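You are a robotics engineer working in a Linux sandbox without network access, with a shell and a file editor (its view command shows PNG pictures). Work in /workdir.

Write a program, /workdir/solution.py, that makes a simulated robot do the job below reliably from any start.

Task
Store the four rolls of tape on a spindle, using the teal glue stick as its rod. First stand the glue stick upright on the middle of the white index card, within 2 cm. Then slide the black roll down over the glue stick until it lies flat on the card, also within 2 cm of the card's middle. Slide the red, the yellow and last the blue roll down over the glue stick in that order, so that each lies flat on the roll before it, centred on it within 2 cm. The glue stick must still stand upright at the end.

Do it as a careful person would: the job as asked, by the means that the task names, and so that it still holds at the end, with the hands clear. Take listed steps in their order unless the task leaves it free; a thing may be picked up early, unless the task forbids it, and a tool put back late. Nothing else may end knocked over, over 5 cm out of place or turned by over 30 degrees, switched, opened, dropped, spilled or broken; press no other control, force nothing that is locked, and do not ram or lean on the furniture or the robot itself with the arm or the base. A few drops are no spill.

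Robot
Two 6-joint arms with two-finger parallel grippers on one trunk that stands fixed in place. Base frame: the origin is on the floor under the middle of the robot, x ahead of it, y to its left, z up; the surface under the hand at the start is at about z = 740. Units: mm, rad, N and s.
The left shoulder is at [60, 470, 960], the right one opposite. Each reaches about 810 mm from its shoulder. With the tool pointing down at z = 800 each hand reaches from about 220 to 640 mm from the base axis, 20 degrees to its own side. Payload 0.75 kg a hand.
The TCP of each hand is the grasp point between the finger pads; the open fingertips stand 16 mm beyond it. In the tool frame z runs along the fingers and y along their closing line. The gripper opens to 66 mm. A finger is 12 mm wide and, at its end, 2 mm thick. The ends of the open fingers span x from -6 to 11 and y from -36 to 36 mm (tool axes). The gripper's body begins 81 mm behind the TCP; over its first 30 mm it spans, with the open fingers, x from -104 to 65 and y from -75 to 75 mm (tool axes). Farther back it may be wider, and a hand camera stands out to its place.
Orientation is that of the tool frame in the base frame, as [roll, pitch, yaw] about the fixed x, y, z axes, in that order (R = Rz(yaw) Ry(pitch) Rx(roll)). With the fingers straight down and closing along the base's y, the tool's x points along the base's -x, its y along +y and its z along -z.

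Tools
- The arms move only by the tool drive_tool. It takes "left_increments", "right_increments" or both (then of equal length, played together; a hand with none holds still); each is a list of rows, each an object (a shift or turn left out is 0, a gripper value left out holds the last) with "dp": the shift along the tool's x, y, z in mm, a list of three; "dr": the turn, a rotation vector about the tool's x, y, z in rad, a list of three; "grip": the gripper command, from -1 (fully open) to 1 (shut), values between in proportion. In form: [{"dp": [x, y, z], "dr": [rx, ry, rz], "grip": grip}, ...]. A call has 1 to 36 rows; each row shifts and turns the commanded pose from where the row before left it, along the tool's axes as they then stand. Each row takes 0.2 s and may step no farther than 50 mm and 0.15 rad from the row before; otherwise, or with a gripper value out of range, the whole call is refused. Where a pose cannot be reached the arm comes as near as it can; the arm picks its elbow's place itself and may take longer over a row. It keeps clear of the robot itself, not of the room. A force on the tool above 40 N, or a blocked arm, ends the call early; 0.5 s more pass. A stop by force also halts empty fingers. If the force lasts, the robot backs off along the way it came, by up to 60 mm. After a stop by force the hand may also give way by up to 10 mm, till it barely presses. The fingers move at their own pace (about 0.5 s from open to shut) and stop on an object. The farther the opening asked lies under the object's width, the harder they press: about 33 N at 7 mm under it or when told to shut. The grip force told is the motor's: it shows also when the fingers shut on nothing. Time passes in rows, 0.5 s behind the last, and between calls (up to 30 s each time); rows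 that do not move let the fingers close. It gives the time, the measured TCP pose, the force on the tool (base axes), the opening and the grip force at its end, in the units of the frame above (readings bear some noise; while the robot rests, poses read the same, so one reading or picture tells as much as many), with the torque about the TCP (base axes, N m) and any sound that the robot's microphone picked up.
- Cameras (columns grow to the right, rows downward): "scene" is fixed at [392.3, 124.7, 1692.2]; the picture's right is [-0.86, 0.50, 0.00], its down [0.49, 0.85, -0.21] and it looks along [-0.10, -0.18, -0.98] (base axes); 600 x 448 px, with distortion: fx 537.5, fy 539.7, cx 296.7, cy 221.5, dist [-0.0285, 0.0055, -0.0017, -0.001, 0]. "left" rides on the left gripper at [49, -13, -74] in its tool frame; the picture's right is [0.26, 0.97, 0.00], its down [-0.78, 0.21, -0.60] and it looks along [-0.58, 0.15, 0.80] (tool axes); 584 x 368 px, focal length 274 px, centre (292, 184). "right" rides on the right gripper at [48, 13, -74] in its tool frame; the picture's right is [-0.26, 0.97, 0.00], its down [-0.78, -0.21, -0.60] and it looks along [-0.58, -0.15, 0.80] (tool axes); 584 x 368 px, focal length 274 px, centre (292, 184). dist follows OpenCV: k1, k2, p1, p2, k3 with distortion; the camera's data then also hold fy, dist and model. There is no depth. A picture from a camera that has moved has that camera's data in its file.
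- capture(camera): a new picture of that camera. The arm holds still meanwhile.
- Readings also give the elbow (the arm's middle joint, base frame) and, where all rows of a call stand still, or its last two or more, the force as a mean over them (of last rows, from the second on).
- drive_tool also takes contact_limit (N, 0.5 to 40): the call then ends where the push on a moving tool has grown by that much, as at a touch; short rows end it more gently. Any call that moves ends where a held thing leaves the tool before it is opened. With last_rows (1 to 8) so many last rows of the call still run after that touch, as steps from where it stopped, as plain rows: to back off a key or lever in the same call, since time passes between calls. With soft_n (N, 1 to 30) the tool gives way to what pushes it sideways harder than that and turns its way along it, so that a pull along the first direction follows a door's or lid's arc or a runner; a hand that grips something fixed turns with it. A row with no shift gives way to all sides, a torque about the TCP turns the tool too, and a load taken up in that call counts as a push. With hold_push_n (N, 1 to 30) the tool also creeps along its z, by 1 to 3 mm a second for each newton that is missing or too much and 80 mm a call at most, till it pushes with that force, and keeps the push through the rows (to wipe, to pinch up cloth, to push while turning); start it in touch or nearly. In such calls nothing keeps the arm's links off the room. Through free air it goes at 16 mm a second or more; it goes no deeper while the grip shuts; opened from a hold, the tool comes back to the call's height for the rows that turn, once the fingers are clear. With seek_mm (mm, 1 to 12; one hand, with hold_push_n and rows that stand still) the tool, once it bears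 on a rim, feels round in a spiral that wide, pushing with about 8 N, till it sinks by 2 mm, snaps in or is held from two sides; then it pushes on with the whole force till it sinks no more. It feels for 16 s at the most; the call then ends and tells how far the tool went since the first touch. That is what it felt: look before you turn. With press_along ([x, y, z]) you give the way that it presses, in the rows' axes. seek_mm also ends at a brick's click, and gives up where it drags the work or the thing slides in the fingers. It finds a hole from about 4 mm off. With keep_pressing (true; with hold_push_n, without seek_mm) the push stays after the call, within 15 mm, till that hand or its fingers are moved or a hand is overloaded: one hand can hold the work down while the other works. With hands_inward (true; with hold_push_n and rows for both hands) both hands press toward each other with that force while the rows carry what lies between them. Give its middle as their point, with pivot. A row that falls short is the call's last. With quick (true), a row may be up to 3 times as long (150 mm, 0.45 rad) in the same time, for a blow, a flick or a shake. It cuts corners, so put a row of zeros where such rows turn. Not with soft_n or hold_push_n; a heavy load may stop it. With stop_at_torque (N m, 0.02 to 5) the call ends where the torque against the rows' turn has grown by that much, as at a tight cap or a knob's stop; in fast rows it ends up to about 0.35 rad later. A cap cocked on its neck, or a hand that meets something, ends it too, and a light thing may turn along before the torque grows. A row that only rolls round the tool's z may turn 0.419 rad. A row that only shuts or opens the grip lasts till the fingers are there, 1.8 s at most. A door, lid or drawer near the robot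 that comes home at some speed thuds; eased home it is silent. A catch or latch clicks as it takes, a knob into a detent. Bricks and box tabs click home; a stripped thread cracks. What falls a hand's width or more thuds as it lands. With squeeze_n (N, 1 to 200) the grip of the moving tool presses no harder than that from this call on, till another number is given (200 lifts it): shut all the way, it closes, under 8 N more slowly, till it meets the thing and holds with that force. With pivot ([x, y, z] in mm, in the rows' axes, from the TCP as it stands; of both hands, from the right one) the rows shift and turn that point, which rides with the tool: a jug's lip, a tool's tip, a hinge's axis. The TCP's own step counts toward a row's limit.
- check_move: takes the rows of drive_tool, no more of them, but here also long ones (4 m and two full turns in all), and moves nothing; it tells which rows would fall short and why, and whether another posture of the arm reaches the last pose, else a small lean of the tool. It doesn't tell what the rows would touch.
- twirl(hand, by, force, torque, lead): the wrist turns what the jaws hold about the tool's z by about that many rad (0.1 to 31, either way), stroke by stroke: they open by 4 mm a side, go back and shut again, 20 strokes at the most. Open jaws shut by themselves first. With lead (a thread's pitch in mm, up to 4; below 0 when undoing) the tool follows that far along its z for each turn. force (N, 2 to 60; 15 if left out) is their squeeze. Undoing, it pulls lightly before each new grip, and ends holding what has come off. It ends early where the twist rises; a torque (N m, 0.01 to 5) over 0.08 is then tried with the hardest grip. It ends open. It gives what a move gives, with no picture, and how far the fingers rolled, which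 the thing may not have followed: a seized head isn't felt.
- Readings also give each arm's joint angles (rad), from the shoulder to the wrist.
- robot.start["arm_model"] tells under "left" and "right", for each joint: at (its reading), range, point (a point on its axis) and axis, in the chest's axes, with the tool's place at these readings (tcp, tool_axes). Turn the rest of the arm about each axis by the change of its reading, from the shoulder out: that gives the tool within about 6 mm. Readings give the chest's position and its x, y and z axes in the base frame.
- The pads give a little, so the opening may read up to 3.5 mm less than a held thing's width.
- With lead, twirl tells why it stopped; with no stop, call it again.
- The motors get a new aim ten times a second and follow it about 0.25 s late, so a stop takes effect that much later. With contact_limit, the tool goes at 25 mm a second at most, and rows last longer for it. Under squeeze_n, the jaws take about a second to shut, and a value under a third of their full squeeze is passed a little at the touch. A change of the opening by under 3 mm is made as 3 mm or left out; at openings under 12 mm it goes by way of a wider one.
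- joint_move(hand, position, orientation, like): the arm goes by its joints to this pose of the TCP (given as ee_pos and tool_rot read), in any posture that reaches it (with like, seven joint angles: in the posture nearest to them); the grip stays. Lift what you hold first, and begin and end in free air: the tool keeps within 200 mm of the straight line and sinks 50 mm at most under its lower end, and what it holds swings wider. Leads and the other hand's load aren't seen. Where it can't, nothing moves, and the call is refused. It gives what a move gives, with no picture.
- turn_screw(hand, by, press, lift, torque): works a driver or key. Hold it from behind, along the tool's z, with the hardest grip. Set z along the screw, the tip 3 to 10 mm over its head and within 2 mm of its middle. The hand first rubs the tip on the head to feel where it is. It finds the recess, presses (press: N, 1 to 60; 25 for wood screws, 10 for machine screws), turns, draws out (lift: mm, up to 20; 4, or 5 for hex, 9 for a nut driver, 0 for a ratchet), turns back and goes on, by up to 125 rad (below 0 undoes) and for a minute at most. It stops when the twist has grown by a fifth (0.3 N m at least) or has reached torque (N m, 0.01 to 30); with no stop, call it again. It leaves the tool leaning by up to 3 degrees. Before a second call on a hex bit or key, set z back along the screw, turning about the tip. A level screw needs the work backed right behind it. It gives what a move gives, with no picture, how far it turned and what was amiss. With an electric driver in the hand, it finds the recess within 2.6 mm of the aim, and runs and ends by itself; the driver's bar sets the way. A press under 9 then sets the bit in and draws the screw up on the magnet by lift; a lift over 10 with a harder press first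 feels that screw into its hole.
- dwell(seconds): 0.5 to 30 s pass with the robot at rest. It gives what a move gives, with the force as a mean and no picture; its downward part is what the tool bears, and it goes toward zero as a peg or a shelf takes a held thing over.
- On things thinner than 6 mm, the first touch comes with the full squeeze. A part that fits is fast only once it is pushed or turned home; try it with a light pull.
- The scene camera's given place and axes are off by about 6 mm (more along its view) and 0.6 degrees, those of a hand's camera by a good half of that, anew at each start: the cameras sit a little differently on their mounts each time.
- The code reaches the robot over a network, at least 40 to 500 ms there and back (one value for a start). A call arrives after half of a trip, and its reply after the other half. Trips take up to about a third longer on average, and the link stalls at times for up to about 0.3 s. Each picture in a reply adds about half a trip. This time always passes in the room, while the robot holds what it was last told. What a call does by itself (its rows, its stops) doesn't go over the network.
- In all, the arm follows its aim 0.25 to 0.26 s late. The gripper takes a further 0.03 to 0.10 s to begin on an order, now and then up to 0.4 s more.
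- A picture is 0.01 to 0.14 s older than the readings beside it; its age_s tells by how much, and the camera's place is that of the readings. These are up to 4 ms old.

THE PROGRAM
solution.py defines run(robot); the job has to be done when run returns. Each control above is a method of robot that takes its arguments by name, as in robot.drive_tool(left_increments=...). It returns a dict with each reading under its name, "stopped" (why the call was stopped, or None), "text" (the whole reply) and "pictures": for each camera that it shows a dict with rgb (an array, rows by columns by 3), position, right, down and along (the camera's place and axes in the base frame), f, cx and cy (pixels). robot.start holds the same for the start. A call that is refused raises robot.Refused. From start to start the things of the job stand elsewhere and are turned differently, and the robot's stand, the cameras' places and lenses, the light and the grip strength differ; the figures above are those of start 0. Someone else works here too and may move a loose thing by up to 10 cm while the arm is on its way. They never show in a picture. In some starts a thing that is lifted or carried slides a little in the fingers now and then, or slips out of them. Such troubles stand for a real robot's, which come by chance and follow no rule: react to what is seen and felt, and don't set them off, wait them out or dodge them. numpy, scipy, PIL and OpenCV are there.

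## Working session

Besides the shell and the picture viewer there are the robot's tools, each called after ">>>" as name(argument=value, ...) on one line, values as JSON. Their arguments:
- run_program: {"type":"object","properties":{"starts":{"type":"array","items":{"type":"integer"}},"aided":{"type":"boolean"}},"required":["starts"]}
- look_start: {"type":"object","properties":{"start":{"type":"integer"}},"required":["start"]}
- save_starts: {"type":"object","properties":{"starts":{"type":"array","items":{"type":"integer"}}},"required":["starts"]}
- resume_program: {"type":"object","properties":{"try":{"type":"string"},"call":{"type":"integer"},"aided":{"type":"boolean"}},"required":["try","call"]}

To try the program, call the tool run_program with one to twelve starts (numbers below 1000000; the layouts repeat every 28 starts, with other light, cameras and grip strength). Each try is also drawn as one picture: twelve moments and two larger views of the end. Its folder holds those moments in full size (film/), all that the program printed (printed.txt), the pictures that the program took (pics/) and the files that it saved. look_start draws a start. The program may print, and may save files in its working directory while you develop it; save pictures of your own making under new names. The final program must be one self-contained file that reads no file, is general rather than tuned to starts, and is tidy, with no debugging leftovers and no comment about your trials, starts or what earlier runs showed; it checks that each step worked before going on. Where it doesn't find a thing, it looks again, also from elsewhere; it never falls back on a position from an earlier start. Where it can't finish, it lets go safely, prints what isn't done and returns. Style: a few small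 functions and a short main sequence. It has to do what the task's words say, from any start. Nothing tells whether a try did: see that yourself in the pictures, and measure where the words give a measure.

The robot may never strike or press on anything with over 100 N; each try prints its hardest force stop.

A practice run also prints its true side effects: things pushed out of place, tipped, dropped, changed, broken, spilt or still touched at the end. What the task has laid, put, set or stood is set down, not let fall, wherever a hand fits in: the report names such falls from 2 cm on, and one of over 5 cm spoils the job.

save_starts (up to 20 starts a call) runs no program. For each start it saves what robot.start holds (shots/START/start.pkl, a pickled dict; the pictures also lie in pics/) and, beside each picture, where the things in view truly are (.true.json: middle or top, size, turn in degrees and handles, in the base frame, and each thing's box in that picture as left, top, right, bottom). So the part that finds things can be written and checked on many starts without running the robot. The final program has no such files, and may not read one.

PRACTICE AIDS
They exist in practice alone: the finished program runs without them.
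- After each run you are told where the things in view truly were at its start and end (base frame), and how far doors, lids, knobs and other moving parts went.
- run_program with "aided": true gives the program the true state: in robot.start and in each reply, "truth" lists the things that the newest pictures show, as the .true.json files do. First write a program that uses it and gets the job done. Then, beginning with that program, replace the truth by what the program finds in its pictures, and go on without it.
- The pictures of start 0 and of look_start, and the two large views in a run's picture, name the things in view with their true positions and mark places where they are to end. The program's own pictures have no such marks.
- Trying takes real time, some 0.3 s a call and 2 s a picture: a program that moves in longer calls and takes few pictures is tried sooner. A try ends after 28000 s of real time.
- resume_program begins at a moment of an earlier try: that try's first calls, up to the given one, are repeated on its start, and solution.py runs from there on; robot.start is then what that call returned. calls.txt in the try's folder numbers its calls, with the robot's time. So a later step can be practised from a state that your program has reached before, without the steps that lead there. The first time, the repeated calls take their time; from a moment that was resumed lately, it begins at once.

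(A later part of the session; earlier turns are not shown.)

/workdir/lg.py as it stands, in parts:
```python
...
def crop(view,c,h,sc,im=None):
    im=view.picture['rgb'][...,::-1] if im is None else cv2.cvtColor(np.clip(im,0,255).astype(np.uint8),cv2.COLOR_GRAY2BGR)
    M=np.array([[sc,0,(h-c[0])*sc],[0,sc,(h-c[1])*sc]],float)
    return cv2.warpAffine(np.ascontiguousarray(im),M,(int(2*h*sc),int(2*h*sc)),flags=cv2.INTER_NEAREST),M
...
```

View /workdir/runs/023_start20/film.png

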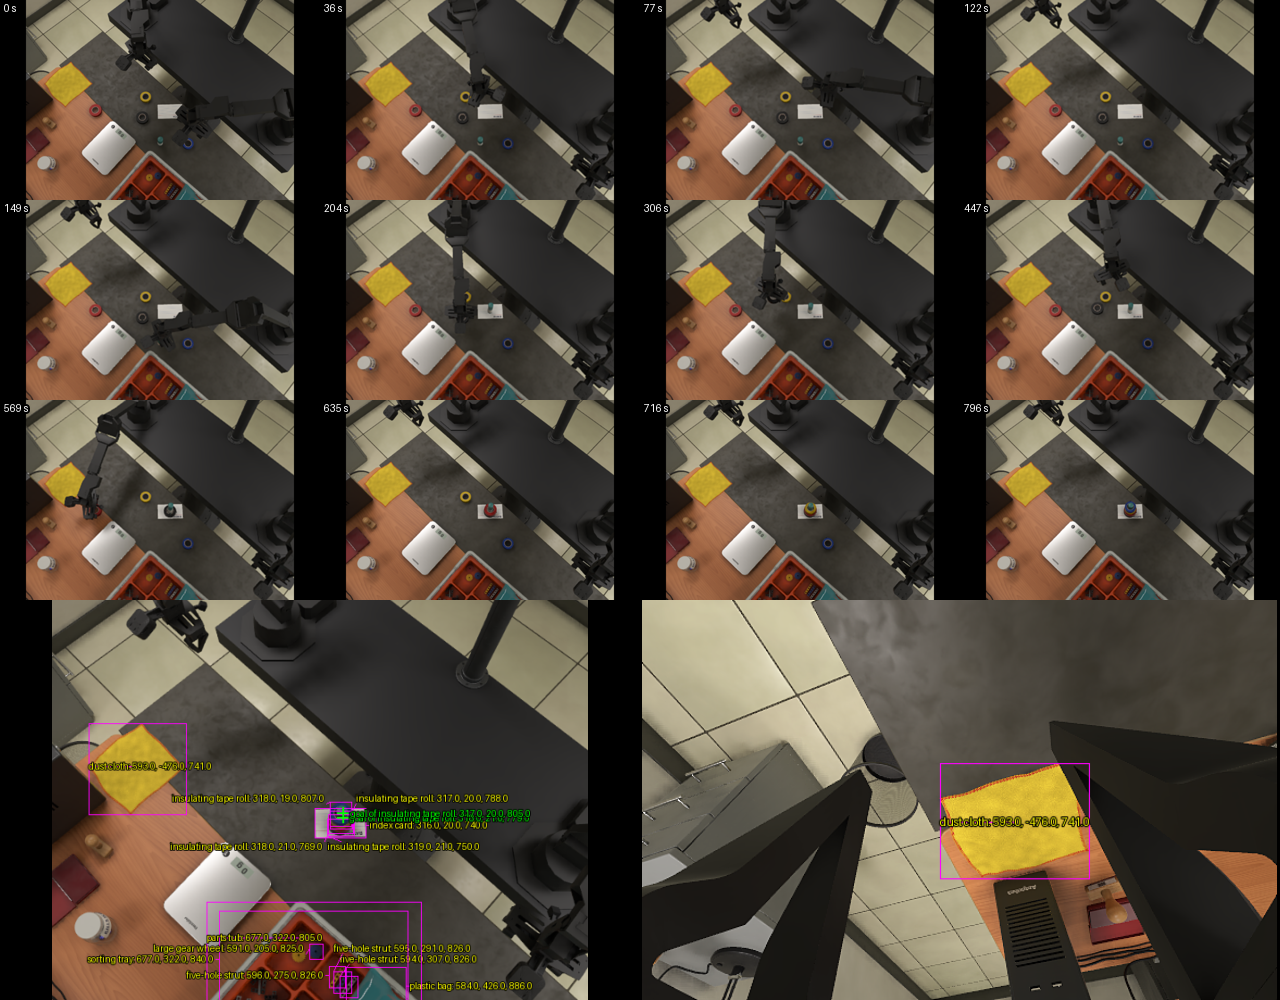

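```bash
cd /workdir && ls runs/023_start20/pics | tr '\n' ' '; echo; ls runs/023_start20/film; cat src/e_task.py
```

```text
000_left.json 000_left.png 000_right.json 000_right.png 000_scene.json 000_scene.png 005_scene.json 005_scene.png 009_right.json 009_right.png 013_right.json 013_right.png 018_right.json 018_right.png 022_right.json 022_right.png 026_right.json 026_right.png 030_right.json 030_right.png 033_scene.json 033_scene.png 037_left.json 037_left.png 041_left.json 041_left.png 046_left.json 046_left.png 050_left.json 050_left.png 054_left.json 054_left.png 058_left.json 058_left.png 061_scene.json 061_scene.png 062_scene.json 062_scene.png 063_scene.json 063_scene.png 068_left.json 068_left.png 070_left.json 070_left.png 073_left.json 073_left.png 078_left.json 078_left.png 081_left.json 081_left.png 084_left.json 084_left.png 086_left.json 086_left.png 092_scene.json 092_scene.png 093_scene.json 093_scene.png 098_right.json 098_right.png 100_right.json 100_right.png 106_right.json 106_right.png 113_right.json 113_right.png 121_scene.json 121_scene.png 126_right.json 126_right.png 129_right.json 129_right.png 136_scene.json 136_scene.png 140_right.json 140_right.png 144_right.json 144_right.png 150_right.json 150_right.png 153_right.json 153_right.png 157_right.json 157_right.png 158_right.json 158_right.png 169_right.json 169_right.png 171_right.json 171_right.png 175_right.json 175_right.png 180_right.json 180_right.png 182_right.json 182_right.png 188_right.json 188_right.png 191_right.json 191_right.png 200_right.json 200_right.png 202_right.json 202_right.png 206_right.json 206_right.png 211_right.json 211_right.png 213_right.json 213_right.png 216_right.json 216_right.png 219_right.json 219_right.png 222_right.json 222_right.png 224_right.json 224_right.png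 230_right.json 230_right.png 233_right.json 233_right.png 235_right.json 235_right.png 237_right.json 237_right.png 239_right.json 239_right.png 246_right.json 246_right.png 248_scene.json 248_scene.png 253_right.json 253_right.png 255_right.json 255_right.png 260_right.json 260_right.png 264_right.json 264_right.png 267_right.json 267_right.png 269_right.json 269_right.png 272_right.json 272_right.png 274_right.json 274_right.png 277_right.json 277_right.png 279_right.json 279_right.png 281_right.json 281_right.png 290_right.json 290_right.png 293_scene.json 293_scene.png 297_right.json 297_right.png 299_right.json 299_right.png 301_right.json 301_right.png 305_right.json 305_right.png 308_right.json 308_right.png 311_right.json 311_right.png 316_right.json 316_right.png 318_right.json 318_right.png 320_right.json 320_right.png 323_right.json 323_right.png 330_right.json 330_right.png 332_scene.json 332_scene.png 336_left.json 336_left.png 338_left.json 338_left.png 342_left.json 342_left.png 345_left.json 345_left.png 348_left.json 348_left.png 350_left.json 350_left.png 357_left.json 357_left.png 359_left.json 359_left.png 361_left.json 361_left.png 363_left.json 363_left.png 370_left.json 370_left.png 372_scene.json 372_scene.png 
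00_0s.png
01_36s.png
02_77s.png
03_122s.png
04_149s.png
05_204s.png
06_306s.png
07_447s.png
08_569s.png
09_635s.png
10_716s.png
11_796s.png
# ---------------------------------------------------------------- knowing the table

LOOKOUTS = [(x, y, yaw) for x, y in [(340, 90), (340, 320)] for yaw in (0, -1.7, 1.7)]


class Bench:
    """The two arms, the tub, the things' poses as last seen, and the grasps tried so far."""

    def __init__(self, robot):
        self.robot, self.arms = robot, [Arm(robot, side) for side in ("right", "left")]
        self.tub, self.poses, self.tried = np.empty((0, 4)), {}, []
        self.hands_first = False

    def use(self, chosen):
        """Get the arms but the chosen one out of the way."""
        for arm in self.arms:
            if arm is not chosen:
                arm.park()
        return chosen

    def between(self, one, other):
        return apart(place(self.poses[one]), place(self.poses[other]))

    def times_tried(self, tool):
        gaps = [gap(tool, earlier) for earlier in self.tried]
        return sum(norm(shift) < 15 and norm(spin) < 0.3 for shift, spin in gaps)

    def overview(self):
        self.use(None)
        return View(self.robot.capture(camera="scene")["pictures"]["scene"])

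    def views(self):
        """The scene camera's view with the arms out of the way, then each hand's from all round."""
        self.use(None)
        if not self.hands_first:
            yield self.overview()
        for arm in self.arms:
            for x, y, yaw in LOOKOUTS:
                arm.move(arm.stance(np.array([x, y * np.sign(arm.shoulder[1]), TABLE + 230]), yaw))
                yield arm.look()
            yield self.overview()

    def survey(self, needed, others=()):
        """Find things afresh; look from elsewhere as long as a needed one is missing."""
        self.poses = {}
        for view in self.views():
            for thing in {*needed, *others} - set(self.poses):
                found = find(view, thing)
                if found is not None:
                    self.poses[thing] = found
            missing = [thing.name for thing in needed if thing not in self.poses]
            if not missing:
                return
        raise Setback(f"the {missing[0]} is not to be seen")

    def posts(self, but):
        """What stands in the way, as rows of x, y, top and radius."""
        rows = [self.tub]
        for thing, frame in self.poses.items():
            if thing not in (CARD, *but):
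                for share in (0, 0.5, 1):
                    x, y, z = apply(frame, share * thing.height * Z)
                    rows.append([x, y, z + thing.radius * np.sin(lean(frame)), thing.radius])
        return np.vstack(rows)

    def free_spot(self, thing, sideways=0):
        """A clear place off the card, as near as may be to a wished one in front of the robot."""
        spots = grid_on(pose([340, 0, TABLE]), (80, 260))[::10, ::10].reshape(-1, 3)
        posts = np.vstack([self.posts([thing]), [*place(self.poses[CARD]), CARD.radius - 20]])
        room = apart(spots[:, None], posts[:, :3]) - posts[:, 3] - 0.4 * (posts[:, 2] - TABLE)
        cost = 5 * np.maximum(70 - room.min(axis=1), 0) + apart(spots, 310 * X + sideways * Y)
        return pose(spots[cost.argmin()])


# ---------------------------------------------------------------- planning a grasp

Plan = namedtuple("Plan", "arm grasp start end target")

PINCH = np.array([2.5, 0.0, 10.0])
TILTS = (0, 0.1, -0.1, 0.2, -0.2, 0.3, 0.45)
TILTS_IF_LYING = (0.92, 1.05, 1.3, 1.57, 1.8, 2.05, -1.1, -1.35, -1.57, -1.8, -2.05)
HAND_SLICES = [((-6, 11), 36, 16), ((-14, 18), 44, -14), ((-30, 32), 56, -52), ((35, 65), 28, -64),
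               ((-28, 28), 75, -81), ((-105, -70), 36, -86), ((-122, 40), 40, -110)]
HAND = np.vstack([np.mgrid[back:front:5j, -side:side:9j, z:z:1j].reshape(3, -1).T
                  for (back, front), side, z in HAND_SLICES])


def clearance(tool, posts):
    """The room between the open hand and the posts; none if the hand is too near the table."""
    points = apply(tool, HAND)
    if (points[:, 2] < TABLE + 0.12 * (16 - HAND[:, 2])).any():
        return 0
    beside = apart(points[:, None], posts[:, :3]) - posts[:, 3]
    return np.maximum(beside, points[:, 2:] - posts[:, 2]).min(initial=100)


def stances(arm, frame, grasp, posts):
    """The cost and the tool pose of each way to have this grasp on a thing at frame."""
    straight = arm.stance(place(frame))[:3, 1]
    for spin in np.arange(0, 2 * np.pi, np.pi / 12):
        tool = frame @ pose(axes=turn(spin * Z)) @ grasp
        yaw = np.arccos(np.clip(tool[:3, 1] @ straight, -1, 1))
        if yaw < 2.8 and arm.reaches(tool) and arm.reaches(lifted(tool, TRAVEL_HEIGHT)):
            room = clearance(tool, posts)
            if room > 0:
                yield max(0, 24 - room) ** 2 / 50 + 0.4 * yaw, tool


def plan_carry(bench, thing, source, target):
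    """The roomiest and straightest way to take a thing to target in one grasp, or None."""
    def allowed(arm, tool):
        key = arm.side, tool.tobytes()
        if key not in known:
            known[key] = bench.use(arm).allows(backed(moved(tool, 20 * Z), 100), tool)
        return known[key]

    options, known = [], {}
    for arm, tilt in product(bench.arms, TILTS_IF_LYING if lean(source) > 1 else TILTS):
        grasp = pose(thing.pinch * Z, turn((np.pi - tilt) * Y)) @ pose(-PINCH)
        effort = 5 * abs(tilt) + apart(place(source), arm.shoulder) / 1000
        starts = [(cost + 2 * bench.times_tried(tool), tool)
                  for cost, tool in stances(arm, source, grasp, bench.posts([thing]))]
        for start, end in product(starts, stances(arm, target, grasp, bench.posts([thing, STICK]))):
            options.append((effort + start[0] + end[0], Plan(arm, grasp, start[1], end[1], target)))
    for cost, plan in sorted(options, key=lambda option: option[0]):
        if allowed(plan.arm, plan.start) and allowed(plan.arm, plan.end):
            note("plan", thing=thing.name, side=plan.arm.side, cost=cost, tilt=np.degrees(np.arctan2(plan.grasp[0, 2], -plan.grasp[2, 2])), checks=len(known), clear=clearance(plan.start, bench.posts([thing])), q0=plan.arm.joints_for(plan.start), q1=plan.arm.joints_for(plan.end))  #DEV
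            return plan
    return None


def plan_stopover(bench, thing, target):
    """A way to take a thing to a free spot from which it can go on to target."""
    source, attitudes = bench.poses[thing], [pose()]
    if lean(source) > 1:
        laid = pose([-thing.height / 2, 0, thing.radius], turn(np.pi / 2 * Y))
        attitudes += [pose(axes=turn(eighth * np.pi / 4 * Z)) @ laid for eighth in range(8)]
    for sideways, attitude in product((0, 220, -220), attitudes):
        stop = bench.free_spot(thing, sideways) @ attitude
        plan = plan_carry(bench, thing, source, stop)
        if plan and plan_carry(bench, thing, stop, target):
            return plan
    raise Setback(f"the {thing.name} is out of reach")


def backed(tool, distance):
    """The tool drawn back so that what was between its fingers stays in view."""
    return tool @ pose(distance * (0.3 * X - Z))


def holding(tool, held, frame):
    """The tool pose, near the given one, at which a thing held like that is at frame."""
    tool = moved(tool, 0, np.cross((tool @ held)[:3, 2], frame[:3, 2]))
    return moved(tool, place(frame) - place(tool @ held))


# ---------------------------------------------------------------- handling

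OVER_ROLLS, OVER_STICK = 45.0, 140.0


def home_in(bench, thing, plan):
    """Bring the open fingers down round a thing, look by look. False if it has been moved."""
    def goal():
        return holding(plan.start, inv(plan.grasp), bench.poses[thing])

    arm, planned = plan.arm, bench.poses[thing]
    clear = 11 + (thing.radius if lean(planned) > 1 else thing.height - thing.pinch)
    play = min(0.45 * (33 - thing.radius), 1.5)
    for back, pace, within in [(100, 25, 10), (25, 14, 4), (0, 10, play)]:
        for _ in range(3):
            before = bench.poses[thing]
            above = backed(moved(goal(), clear * Z), back)
            arm.settle(arm.drawn_in(above) if back else above, pace, within)
            seen = find(arm.look(), thing, before, (140, 140))
            require(seen is not None, f"the {thing.name} is no longer where it was")
            bench.poses[thing] = seen
            if apart(place(seen), place(planned)) > 15:
                return False
            if apart(place(seen), place(before)) < 2 * within:
                break
    arm.settle(goal(), clear / 5, 1.0)
    return True


def regard(arm):
    """Look how the thing sits in the fingers now, as it may have slid. Returns the view."""
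    require(arm.holds(), f"the {arm.load.name} is not in the fingers")
    view, expected = arm.look(), arm.tool @ arm.held
    if arm.load is STICK:
        seen, share = fit_stick(view, expected, [6, 6, 6, 0.1, 0.1, 0.1], 24)
        note("heldstick", share=share)  #DEV
        seen = seen if share > 0.25 else None
    else:
        seen = find_roll(view, arm.load, expected, (40, 40), least=0.05)
    require(seen is not None, f"the {arm.load.name} sits badly in the fingers")
    arm.held = inv(arm.tool) @ seen
    note("held", at=place(arm.held), axis=np.degrees(arm.held[:2, 2]))  #DEV
    return view


def pick_up(bench, thing, target):
    """Grasp a thing so that it can go to target, by way of a free spot if need be."""
    for _ in range(5):
        plan = (plan_carry(bench, thing, bench.poses[thing], target)
                or plan_stopover(bench, thing, target))
        bench.tried.append(plan.start)
        arm = bench.use(plan.arm)
        arm.rise()
        if home_in(bench, thing, plan):
            arm.grip(0, 25 if thing is STICK else 200)
            arm.load, arm.held = thing, inv(arm.tool) @ bench.poses[thing]
            arm.source = arm.tool, bench.poses[thing]
            regard(arm)
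            if plan.target is target:
                return plan
            deliver(bench, plan)
    raise Setback(f"the {thing.name} could not be grasped")


def carry(arm, tool, target, height):
    """Lift the held thing and take it to a height over target. Returns the view from there."""
    goal = holding(tool, arm.held, moved(target, height * Z))
    arm.rise(min(goal[2, 3], TRAVEL_HEIGHT))
    arm.settle(arm.drawn_in(goal), within=4)
    return regard(arm)


def lower(arm, tool, target, lift, pace, within):
    """Bring the held thing to lift mm over target, allowing for a slide on the way."""
    arm.move(holding(tool, arm.held, moved(target, lift * Z)), pace)
    regard(arm)
    arm.settle(holding(tool, arm.held, moved(target, lift * Z)), pace, within)


def set_down(arm, target):
    """Lower the held thing to target in stages, and let go of it once it rests there."""
    tool, height = arm.tool, (arm.tool @ arm.held)[2, 3] - target[2, 3]
    for lift in np.linspace(height, 12, int(abs(height) / 50) + 2)[1:]:
        lower(arm, tool, target, lift, 6, 1.5)
    lower(arm, tool, target, 4, 3, 1.0)
    arm.move(holding(tool, arm.held, moved(target, -3 * Z)), 3, learn=False)
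    arm.release()
    arm.rise(pace=7)


def deliver(bench, plan):
    """Take the held thing to the plan's target: the stick over the rolls, a roll over the stick."""
    thing = plan.arm.load
    carry(plan.arm, plan.end, plan.target, OVER_ROLLS if thing is STICK else OVER_STICK)
    set_down(plan.arm, plan.target)
    bench.poses[thing] = plan.target


def sight_stick(arm, tool, stick):
    """Carry the held roll to either side of the stick and cross the lines of sight to its top."""
    top = apply(stick, CAP_RIM * Z)
    rows, sums = [0.4 * Z], [0.4 * top[2]]
    spots = [moved(stick, side * at_height(tool[:3, 1], 0) - 60 * at_height(tool[:3, 2], 0))
             for side in (-78, 78)]
    for spot in sorted(spots, key=lambda spot: apart(place(spot), place(arm.tool))):
        view = carry(arm, tool, spot, OVER_STICK)
        require(apply(inv(arm.held), PINCH)[2] < ROLL_HEIGHT - 1,
                f"the {arm.load.name} has slid to the fingertips")
        seen = find_standing_stick(view, stick, (45, 45))
        if seen is not None:
            ray = apply(seen, CAP_RIM * Z) - place(view.camera)
            across = np.eye(3) - np.outer(ray, ray) / (ray @ ray)
            rows, sums = [*rows, *across], [*sums, *across @ place(view.camera)]
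    top = np.linalg.lstsq(rows, sums, rcond=None)[0]
    require(len(rows) > 1 and apart(top, place(stick)) < 12, "the glue stick has been moved")
    note("sight", n=len(rows) // 3, at=top - CAP_RIM * Z)  #DEV
    return pose(top - CAP_RIM * Z)


def thread(arm, tool, stick):
    """Slip the held roll over the stick's top. Returns the stick as it then shows in the hole."""
    arm.settle(holding(tool, arm.held, moved(stick, (STICK.height + 28) * Z)), 15, 3)
    for _ in range(3):
        arm.settle(holding(tool, arm.held, moved(stick, (STICK.height + 6) * Z)), 5)
        regard(arm)
        if apart(place(arm.tool @ arm.held), place(stick)) < 1.5:
            arm.settle(holding(tool, arm.held, moved(stick, (CAP_RIM - ROLL_HEIGHT) * Z)), 4, 1.5)
            stick = find_standing_stick(regard(arm), stick, (25, 25))
            if stick is not None: note("entry", off=(place(stick) - place(arm.tool @ arm.held))[:2])  #DEV
            require(stick is not None, "the glue stick does not show in the roll's hole")
            return stick
    raise Setback(f"the {arm.load.name} does not line up with the glue stick")


def put_back(arm):
    """Return the held thing to where it was picked up."""
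    with suppress(Setback):
        regard(arm)
    home = holding(arm.source[0], arm.held, arm.source[1])
    if norm(gap(arm.tool, home)[0]) > 15:
        arm.rise(TRAVEL_HEIGHT + 10, 6)
        arm.move(lifted(home, arm.tool[2, 3]))
        arm.move(moved(home, 20 * Z), 10)
        with suppress(Setback):
            arm.move(home, 4, learn=False)


def let_go(arm):
    """After a setback: put a held thing back, open the fingers and rise."""
    for _ in range(3):
        with suppress(Setback):
            if arm.holds():
                put_back(arm)
            break
    with suppress(Setback):
        arm.release()
        arm.rise(pace=7)


# ---------------------------------------------------------------- the job

def get_ready(bench):
    """Calibrate both arms on the card, and find the tub that the hands must keep clear of."""
    bench.survey([CARD])
    for arm in bench.arms:
        card = bench.poses[CARD]
        calibration = calibrate(bench.use(arm), card)
        bench.survey([CARD])
        require(apart(place(card), place(bench.poses[CARD])) < 5, "the card was moved meanwhile")
        arm.adopt(*calibration)
    views = [bench.overview()] + [arm.first_look() for arm in bench.arms]
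    bench.tub = np.vstack([find_tub(view) for view in views])
    note("tub", n=len(bench.tub), lo=bench.tub.min(axis=0, initial=1e4)[:2])  #DEV


def make_room(bench, middle):
    """Move aside any roll that lies where the stack is to be."""
    for roll in ROLLS:
        if roll in bench.poses and apart(place(bench.poses[roll]), middle) < roll.radius + 40:
            deliver(bench, pick_up(bench, roll, bench.free_spot(roll)))


def stick_stands(bench, within=10):
    return lean(bench.poses[STICK]) < 0.1 and bench.between(STICK, CARD) < within


def stand_stick(bench):
    """Stand the stick on the card's middle, unless it has got there already."""
    bench.survey([CARD, STICK], ROLLS)
    if not stick_stands(bench):
        middle = at_height(place(bench.poses[CARD]), TABLE)
        make_room(bench, middle)
        deliver(bench, pick_up(bench, STICK, pose(middle)))
        bench.survey([CARD, STICK])
        require(stick_stands(bench), "the glue stick does not stand on the card's middle")


def tops_stack(bench, level):
    """Whether a close look shows this level's roll flat at its height round the upright stick."""
    stick = bench.poses[STICK]
    seat = pose(at_height(place(stick), TABLE + level * ROLL_HEIGHT))
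    arm = bench.use(min(bench.arms, key=lambda arm: apart(place(arm.tool), place(stick))))
    for view in islice(looks_at(arm, place(stick)), 3):
        roll = find_roll(view, ROLLS[level], seat, (40, 40), least=0.08)
        top = find_standing_stick(view, stick, (40, 40))
        if roll is None or top is None or apart(place(top), place(roll)) > 9:
            continue
        if abs(roll[2, 3] - seat[2, 3]) < 9 and lean(roll) < 0.2:
            return True
    return False


def stack_roll(bench, level):
    """Slide a roll down over the stick, unless it has got there already."""
    roll = ROLLS[level]
    bench.survey([CARD, STICK], ROLLS[level:])
    if roll not in bench.poses or bench.between(roll, STICK) < 40:
        if tops_stack(bench, level):
            return
        bench.survey([CARD, STICK, roll], ROLLS[level:])
    if level == 0 and not stick_stands(bench):
        stand_stick(bench)
        bench.survey([CARD, STICK, roll], ROLLS)
    stick = bench.poses[STICK]
    plan = pick_up(bench, roll, pose(at_height(place(stick), TABLE)))
    stick = thread(plan.arm, plan.end, sight_stick(plan.arm, plan.end, stick))
    set_down(plan.arm, moved(stick, level * ROLL_HEIGHT * Z))
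    require(tops_stack(bench, level), f"the {roll.name} does not lie flat round the glue stick")


def check_spindle(bench):
    """With the hands clear, see that the stick is upright and the stack has kept its place."""
    bench.survey([CARD, STICK])
    require(stick_stands(bench, within=16), "the glue stick has left the card's middle")


def persist(bench, step):
    """Try a step several times. Returns None once it has worked, else the last trouble."""
    for attempt in range(7):
        bench.hands_first = attempt in (3, 4)  # the scene camera's view may be misleading
        try:
            return step(bench)
        except (Setback, bench.robot.Refused) as setback:
            trouble = str(setback)
            note("setback", text=trouble); print("setback:", trouble)  #DEV
            for arm in bench.arms:
                let_go(arm)
    return trouble


def run(robot):
    bench = Bench(robot)
    steps = [("find the card", get_ready), ("stand the glue stick on the card", stand_stick)]
    steps += [(f"slide the {roll.name} on", partial(stack_roll, level=level))
              for level, roll in enumerate(ROLLS)]
    steps += [("leave the spindle standing on the card's middle", check_spindle)]
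    for done, (_, step) in enumerate(steps):
        trouble = persist(bench, step)
        if trouble:
            print(f"Stopped, as {trouble}. Not done:", "; ".join(name for name, _ in steps[done:]))
            break
    with suppress(Setback):
        bench.use(None)
```

```bash
cd /workdir && cat > sheet.py <<'EOF'
import sys, glob, os
from PIL import Image, ImageDraw
d, lo, hi, out = sys.argv[1], int(sys.argv[2]), int(sys.argv[3]), sys.argv[4]
cols = int(sys.argv[5]) if len(sys.argv) > 5 else 5
fs = [f for f in sorted(glob.glob(d + '/pics/*.png')) if lo <= int(os.path.basename(f)[:3]) <= hi]
W = 1750 // cols; H = W * 368 // 584
S = Image.new('RGB', (W * cols, H * ((len(fs) + cols - 1) // cols)))
for i, f in enumerate(fs):
    im = Image.open(f).convert('RGB')
    im = im.point(lambda v: int(255 * (v / 255) ** 0.7)).resize((W, H))
    ImageDraw.Draw(im).text((4, 4), os.path.basename(f), fill=(255, 255, 0))
    S.paste(im, (i % cols * W, i // cols * H))
S.save(out)
EOF
python3 sheet.py runs/023_start20 93 171 /tmp/s20a.png; python3 sheet.py runs/023_start20 172 248 /tmp/s20b.png
```

```text
(no output)
```

View /tmp/s20a.png

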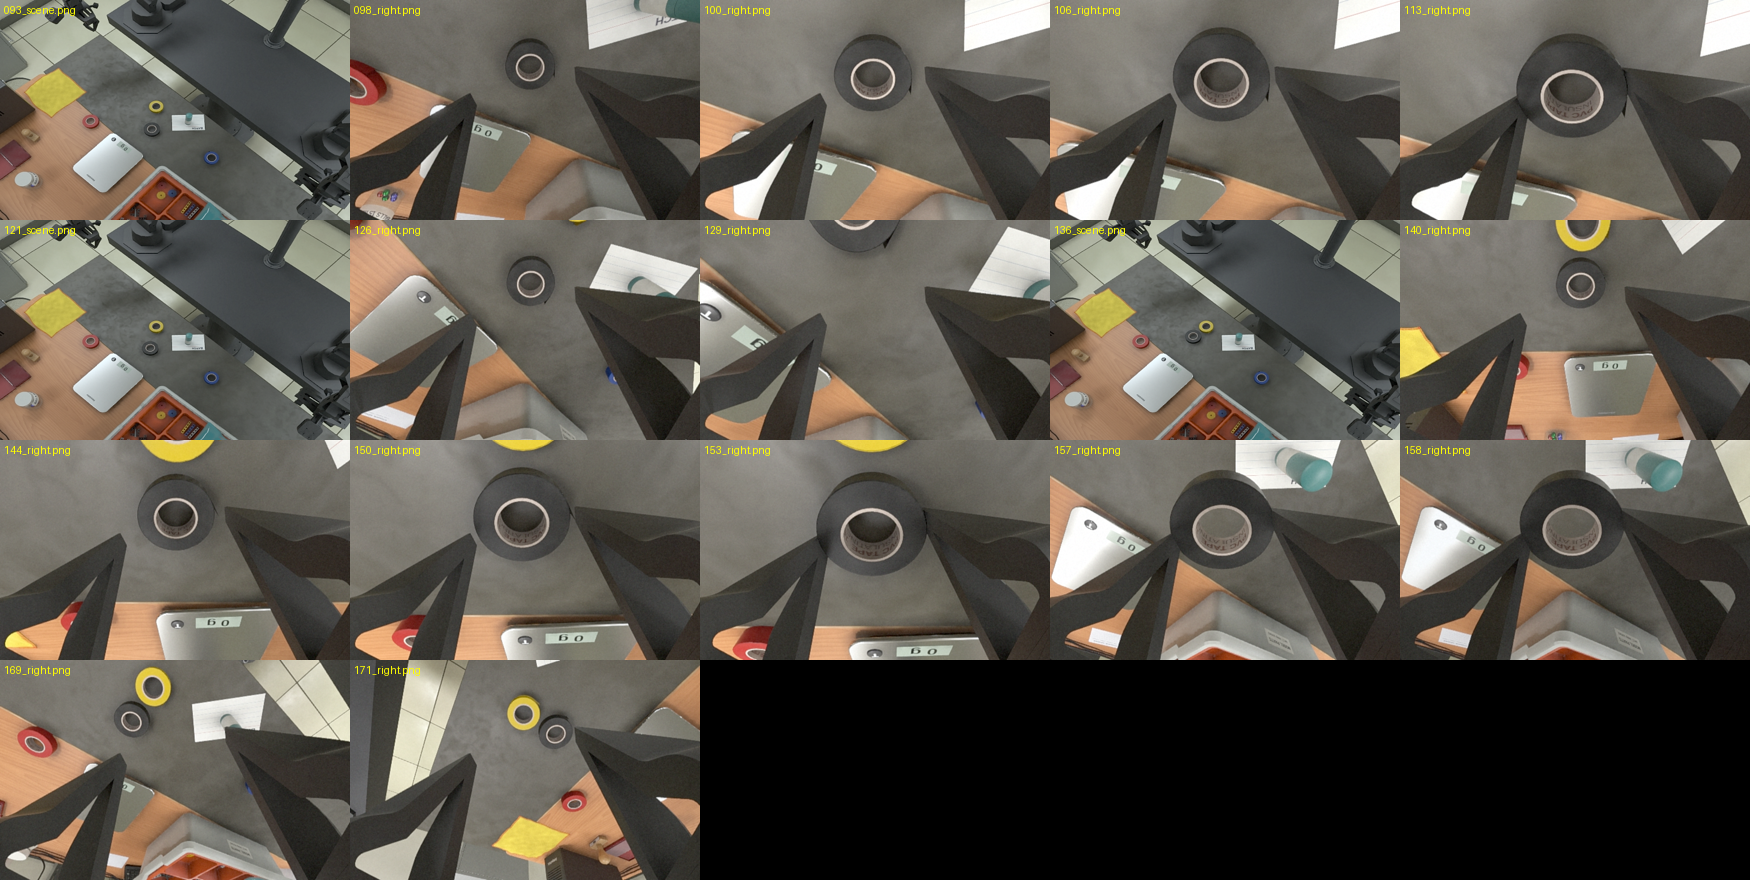

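View /tmp/s20b.png

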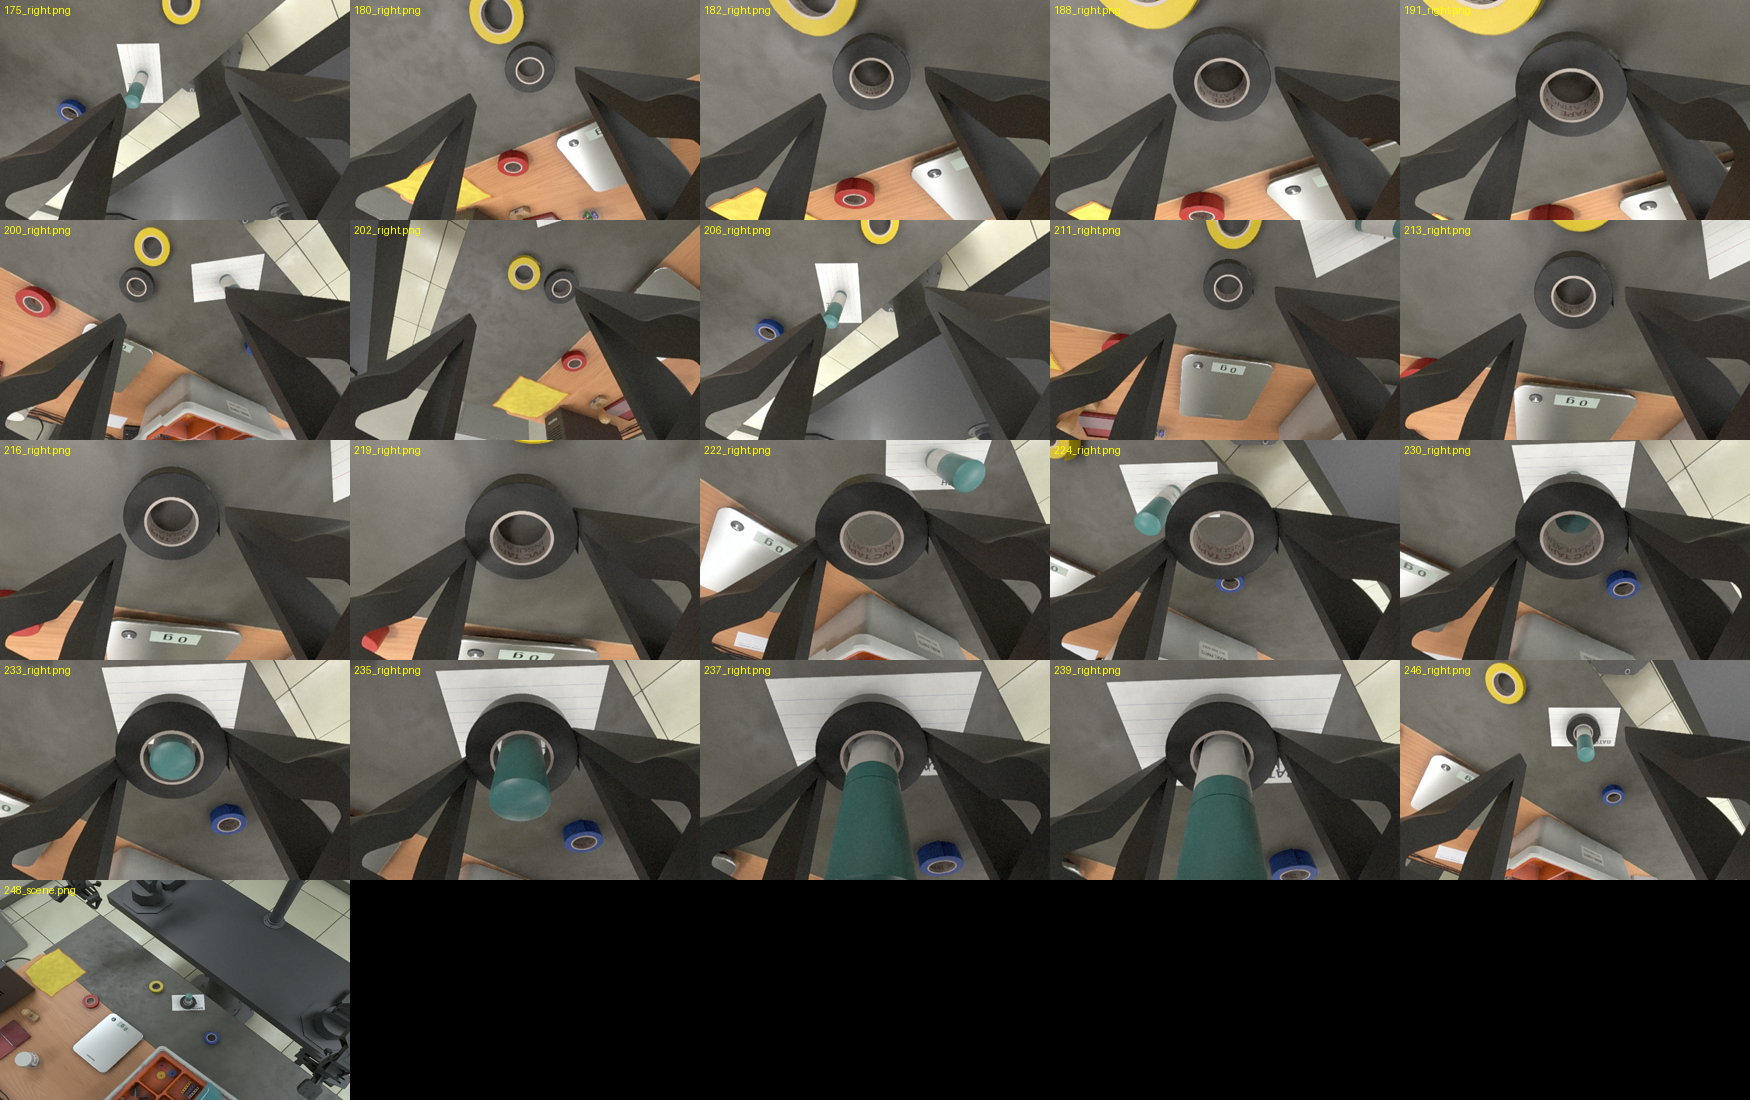

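```bash
cd /workdir && for d in runs/023_start*; do echo "== $d"; ls $d/pics/*.png | xargs -n1 basename | sed 's/.png//' | awk -F_ '{printf "%s", ($2=="scene"? " |"$1"| " : substr($2,1,1))} END {print ""}'; done
python3 - <<'EOF'
import glob, os
from PIL import Image, ImageDraw
S = Image.new('RGB', (1750, 700))
for i, d in enumerate(sorted(glob.glob('/workdir/runs/023_start*'))):
    f = [f for f in sorted(glob.glob(d + '/pics/*.png')) if 'scene' not in f][-1]
    im = Image.open(f).convert('RGB').point(lambda v: int(255 * (v / 255) ** 0.7)).crop((212, 50, 392, 230)).resize((350, 350), Image.LANCZOS)
    ImageDraw.Draw(im).text((4, 4), os.path.basename(d) + ' ' + os.path.basename(f), fill=(255, 255, 0))
    S.paste(im, (i % 5 * 350, i // 5 * 350))
S.save('/tmp/ends.png')
EOF
```

```text
== runs/023_start18
lr |000|  |006| rrrrrr |034| llllll |062|  |063|  |064| lllllll |104|  |105| rrrrrrrrrrrr |153| rr |165| rrrrrrrrrrrr |211| rrrrrrrrrrr |250| lllllllllll |288| 
== runs/023_start19
lr |000|  |005| rrrrrr |033| llllll |061|  |062|  |063| lllllll |097|  |098| rrrrrrrrrrrr |145| rrrrrrrrrrrr |196| rr |208| rrrrrrrrrrr |247| lllllllllll |288| 
== runs/023_start20
lr |000|  |005| rrrrrr |033| llllll |061|  |062|  |063| lllllll |092|  |093| rrrr |121| rr |136| rrrrrrrrrrrrrrrrrrrrrrrrrrrr |248| rrrrrrrrrrrr |293| rrrrrrrrrrr |332| lllllllllll |372| 
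== runs/023_start21
lr |000|  |005| rrrrrr |033| llllll |061|  |062|  |063| lllllll |094|  |095| rrrr |122| rrrrrrrrrrrr |165| rrrrrrrrrrrr |207| rrrrrrrrrrr |251| lllllllllll |290| 
== runs/023_start22
lr |000|  |005| rrrrrr |034| llllll |062|  |063|  |064| lllllll |098|  |099| rrrrrrrrrrrr |152| rrrrrrrrrrrr |199| rr |211| rrrrrrrrrrr |252| lllllllllll |289| 
== runs/023_start23
lr |000|  |005| rrrrrr |033| llllll |061|  |062|  |063| lllllll |091|  |092| rrrrrrrrrrrr |142| rrrrrrrrrrrr |189| rrrrrrrrrrr |234| lllllllllll |270| 
== runs/023_start24
lr |000|  |005| rrrrrr |033| llllll |061|  |062|  |063| lllllll |095|  |096| rrrrrrrrrrrr |151| rrrrrrrrrrrr |204| rrrrrrrrrrrrr |250| lllllllllll |286| 
== runs/023_start25
lr |000|  |005| rrrrrr |034| llllll |062|  |063|  |064| lllllll |094|  |095| rrrrrrrrrrrr |148| rrrrrrrrrrrr |202| rrrrrrrrrrr |244| lllllllllll |287| 
== runs/023_start26
lr |000|  |005| rrrrrr |033| llllll |061|  |062|  |063| lllllll |094|  |095| rrrrrrrrrrrr |141| rrrrrrrrrrrr |186| rrrrrrrrrrr |226| ll |238| lllllllllll |279| 
== runs/023_start27
lr |000|  |006| rrrrrr |034| llllll |062|  |063|  |064| lllllll |097|  |098| rrrrrrrrrrrrrr |153| rrrrrrrrrrrr |205| rrrrrrrrrrr |242| lllllllllll |285| 
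```

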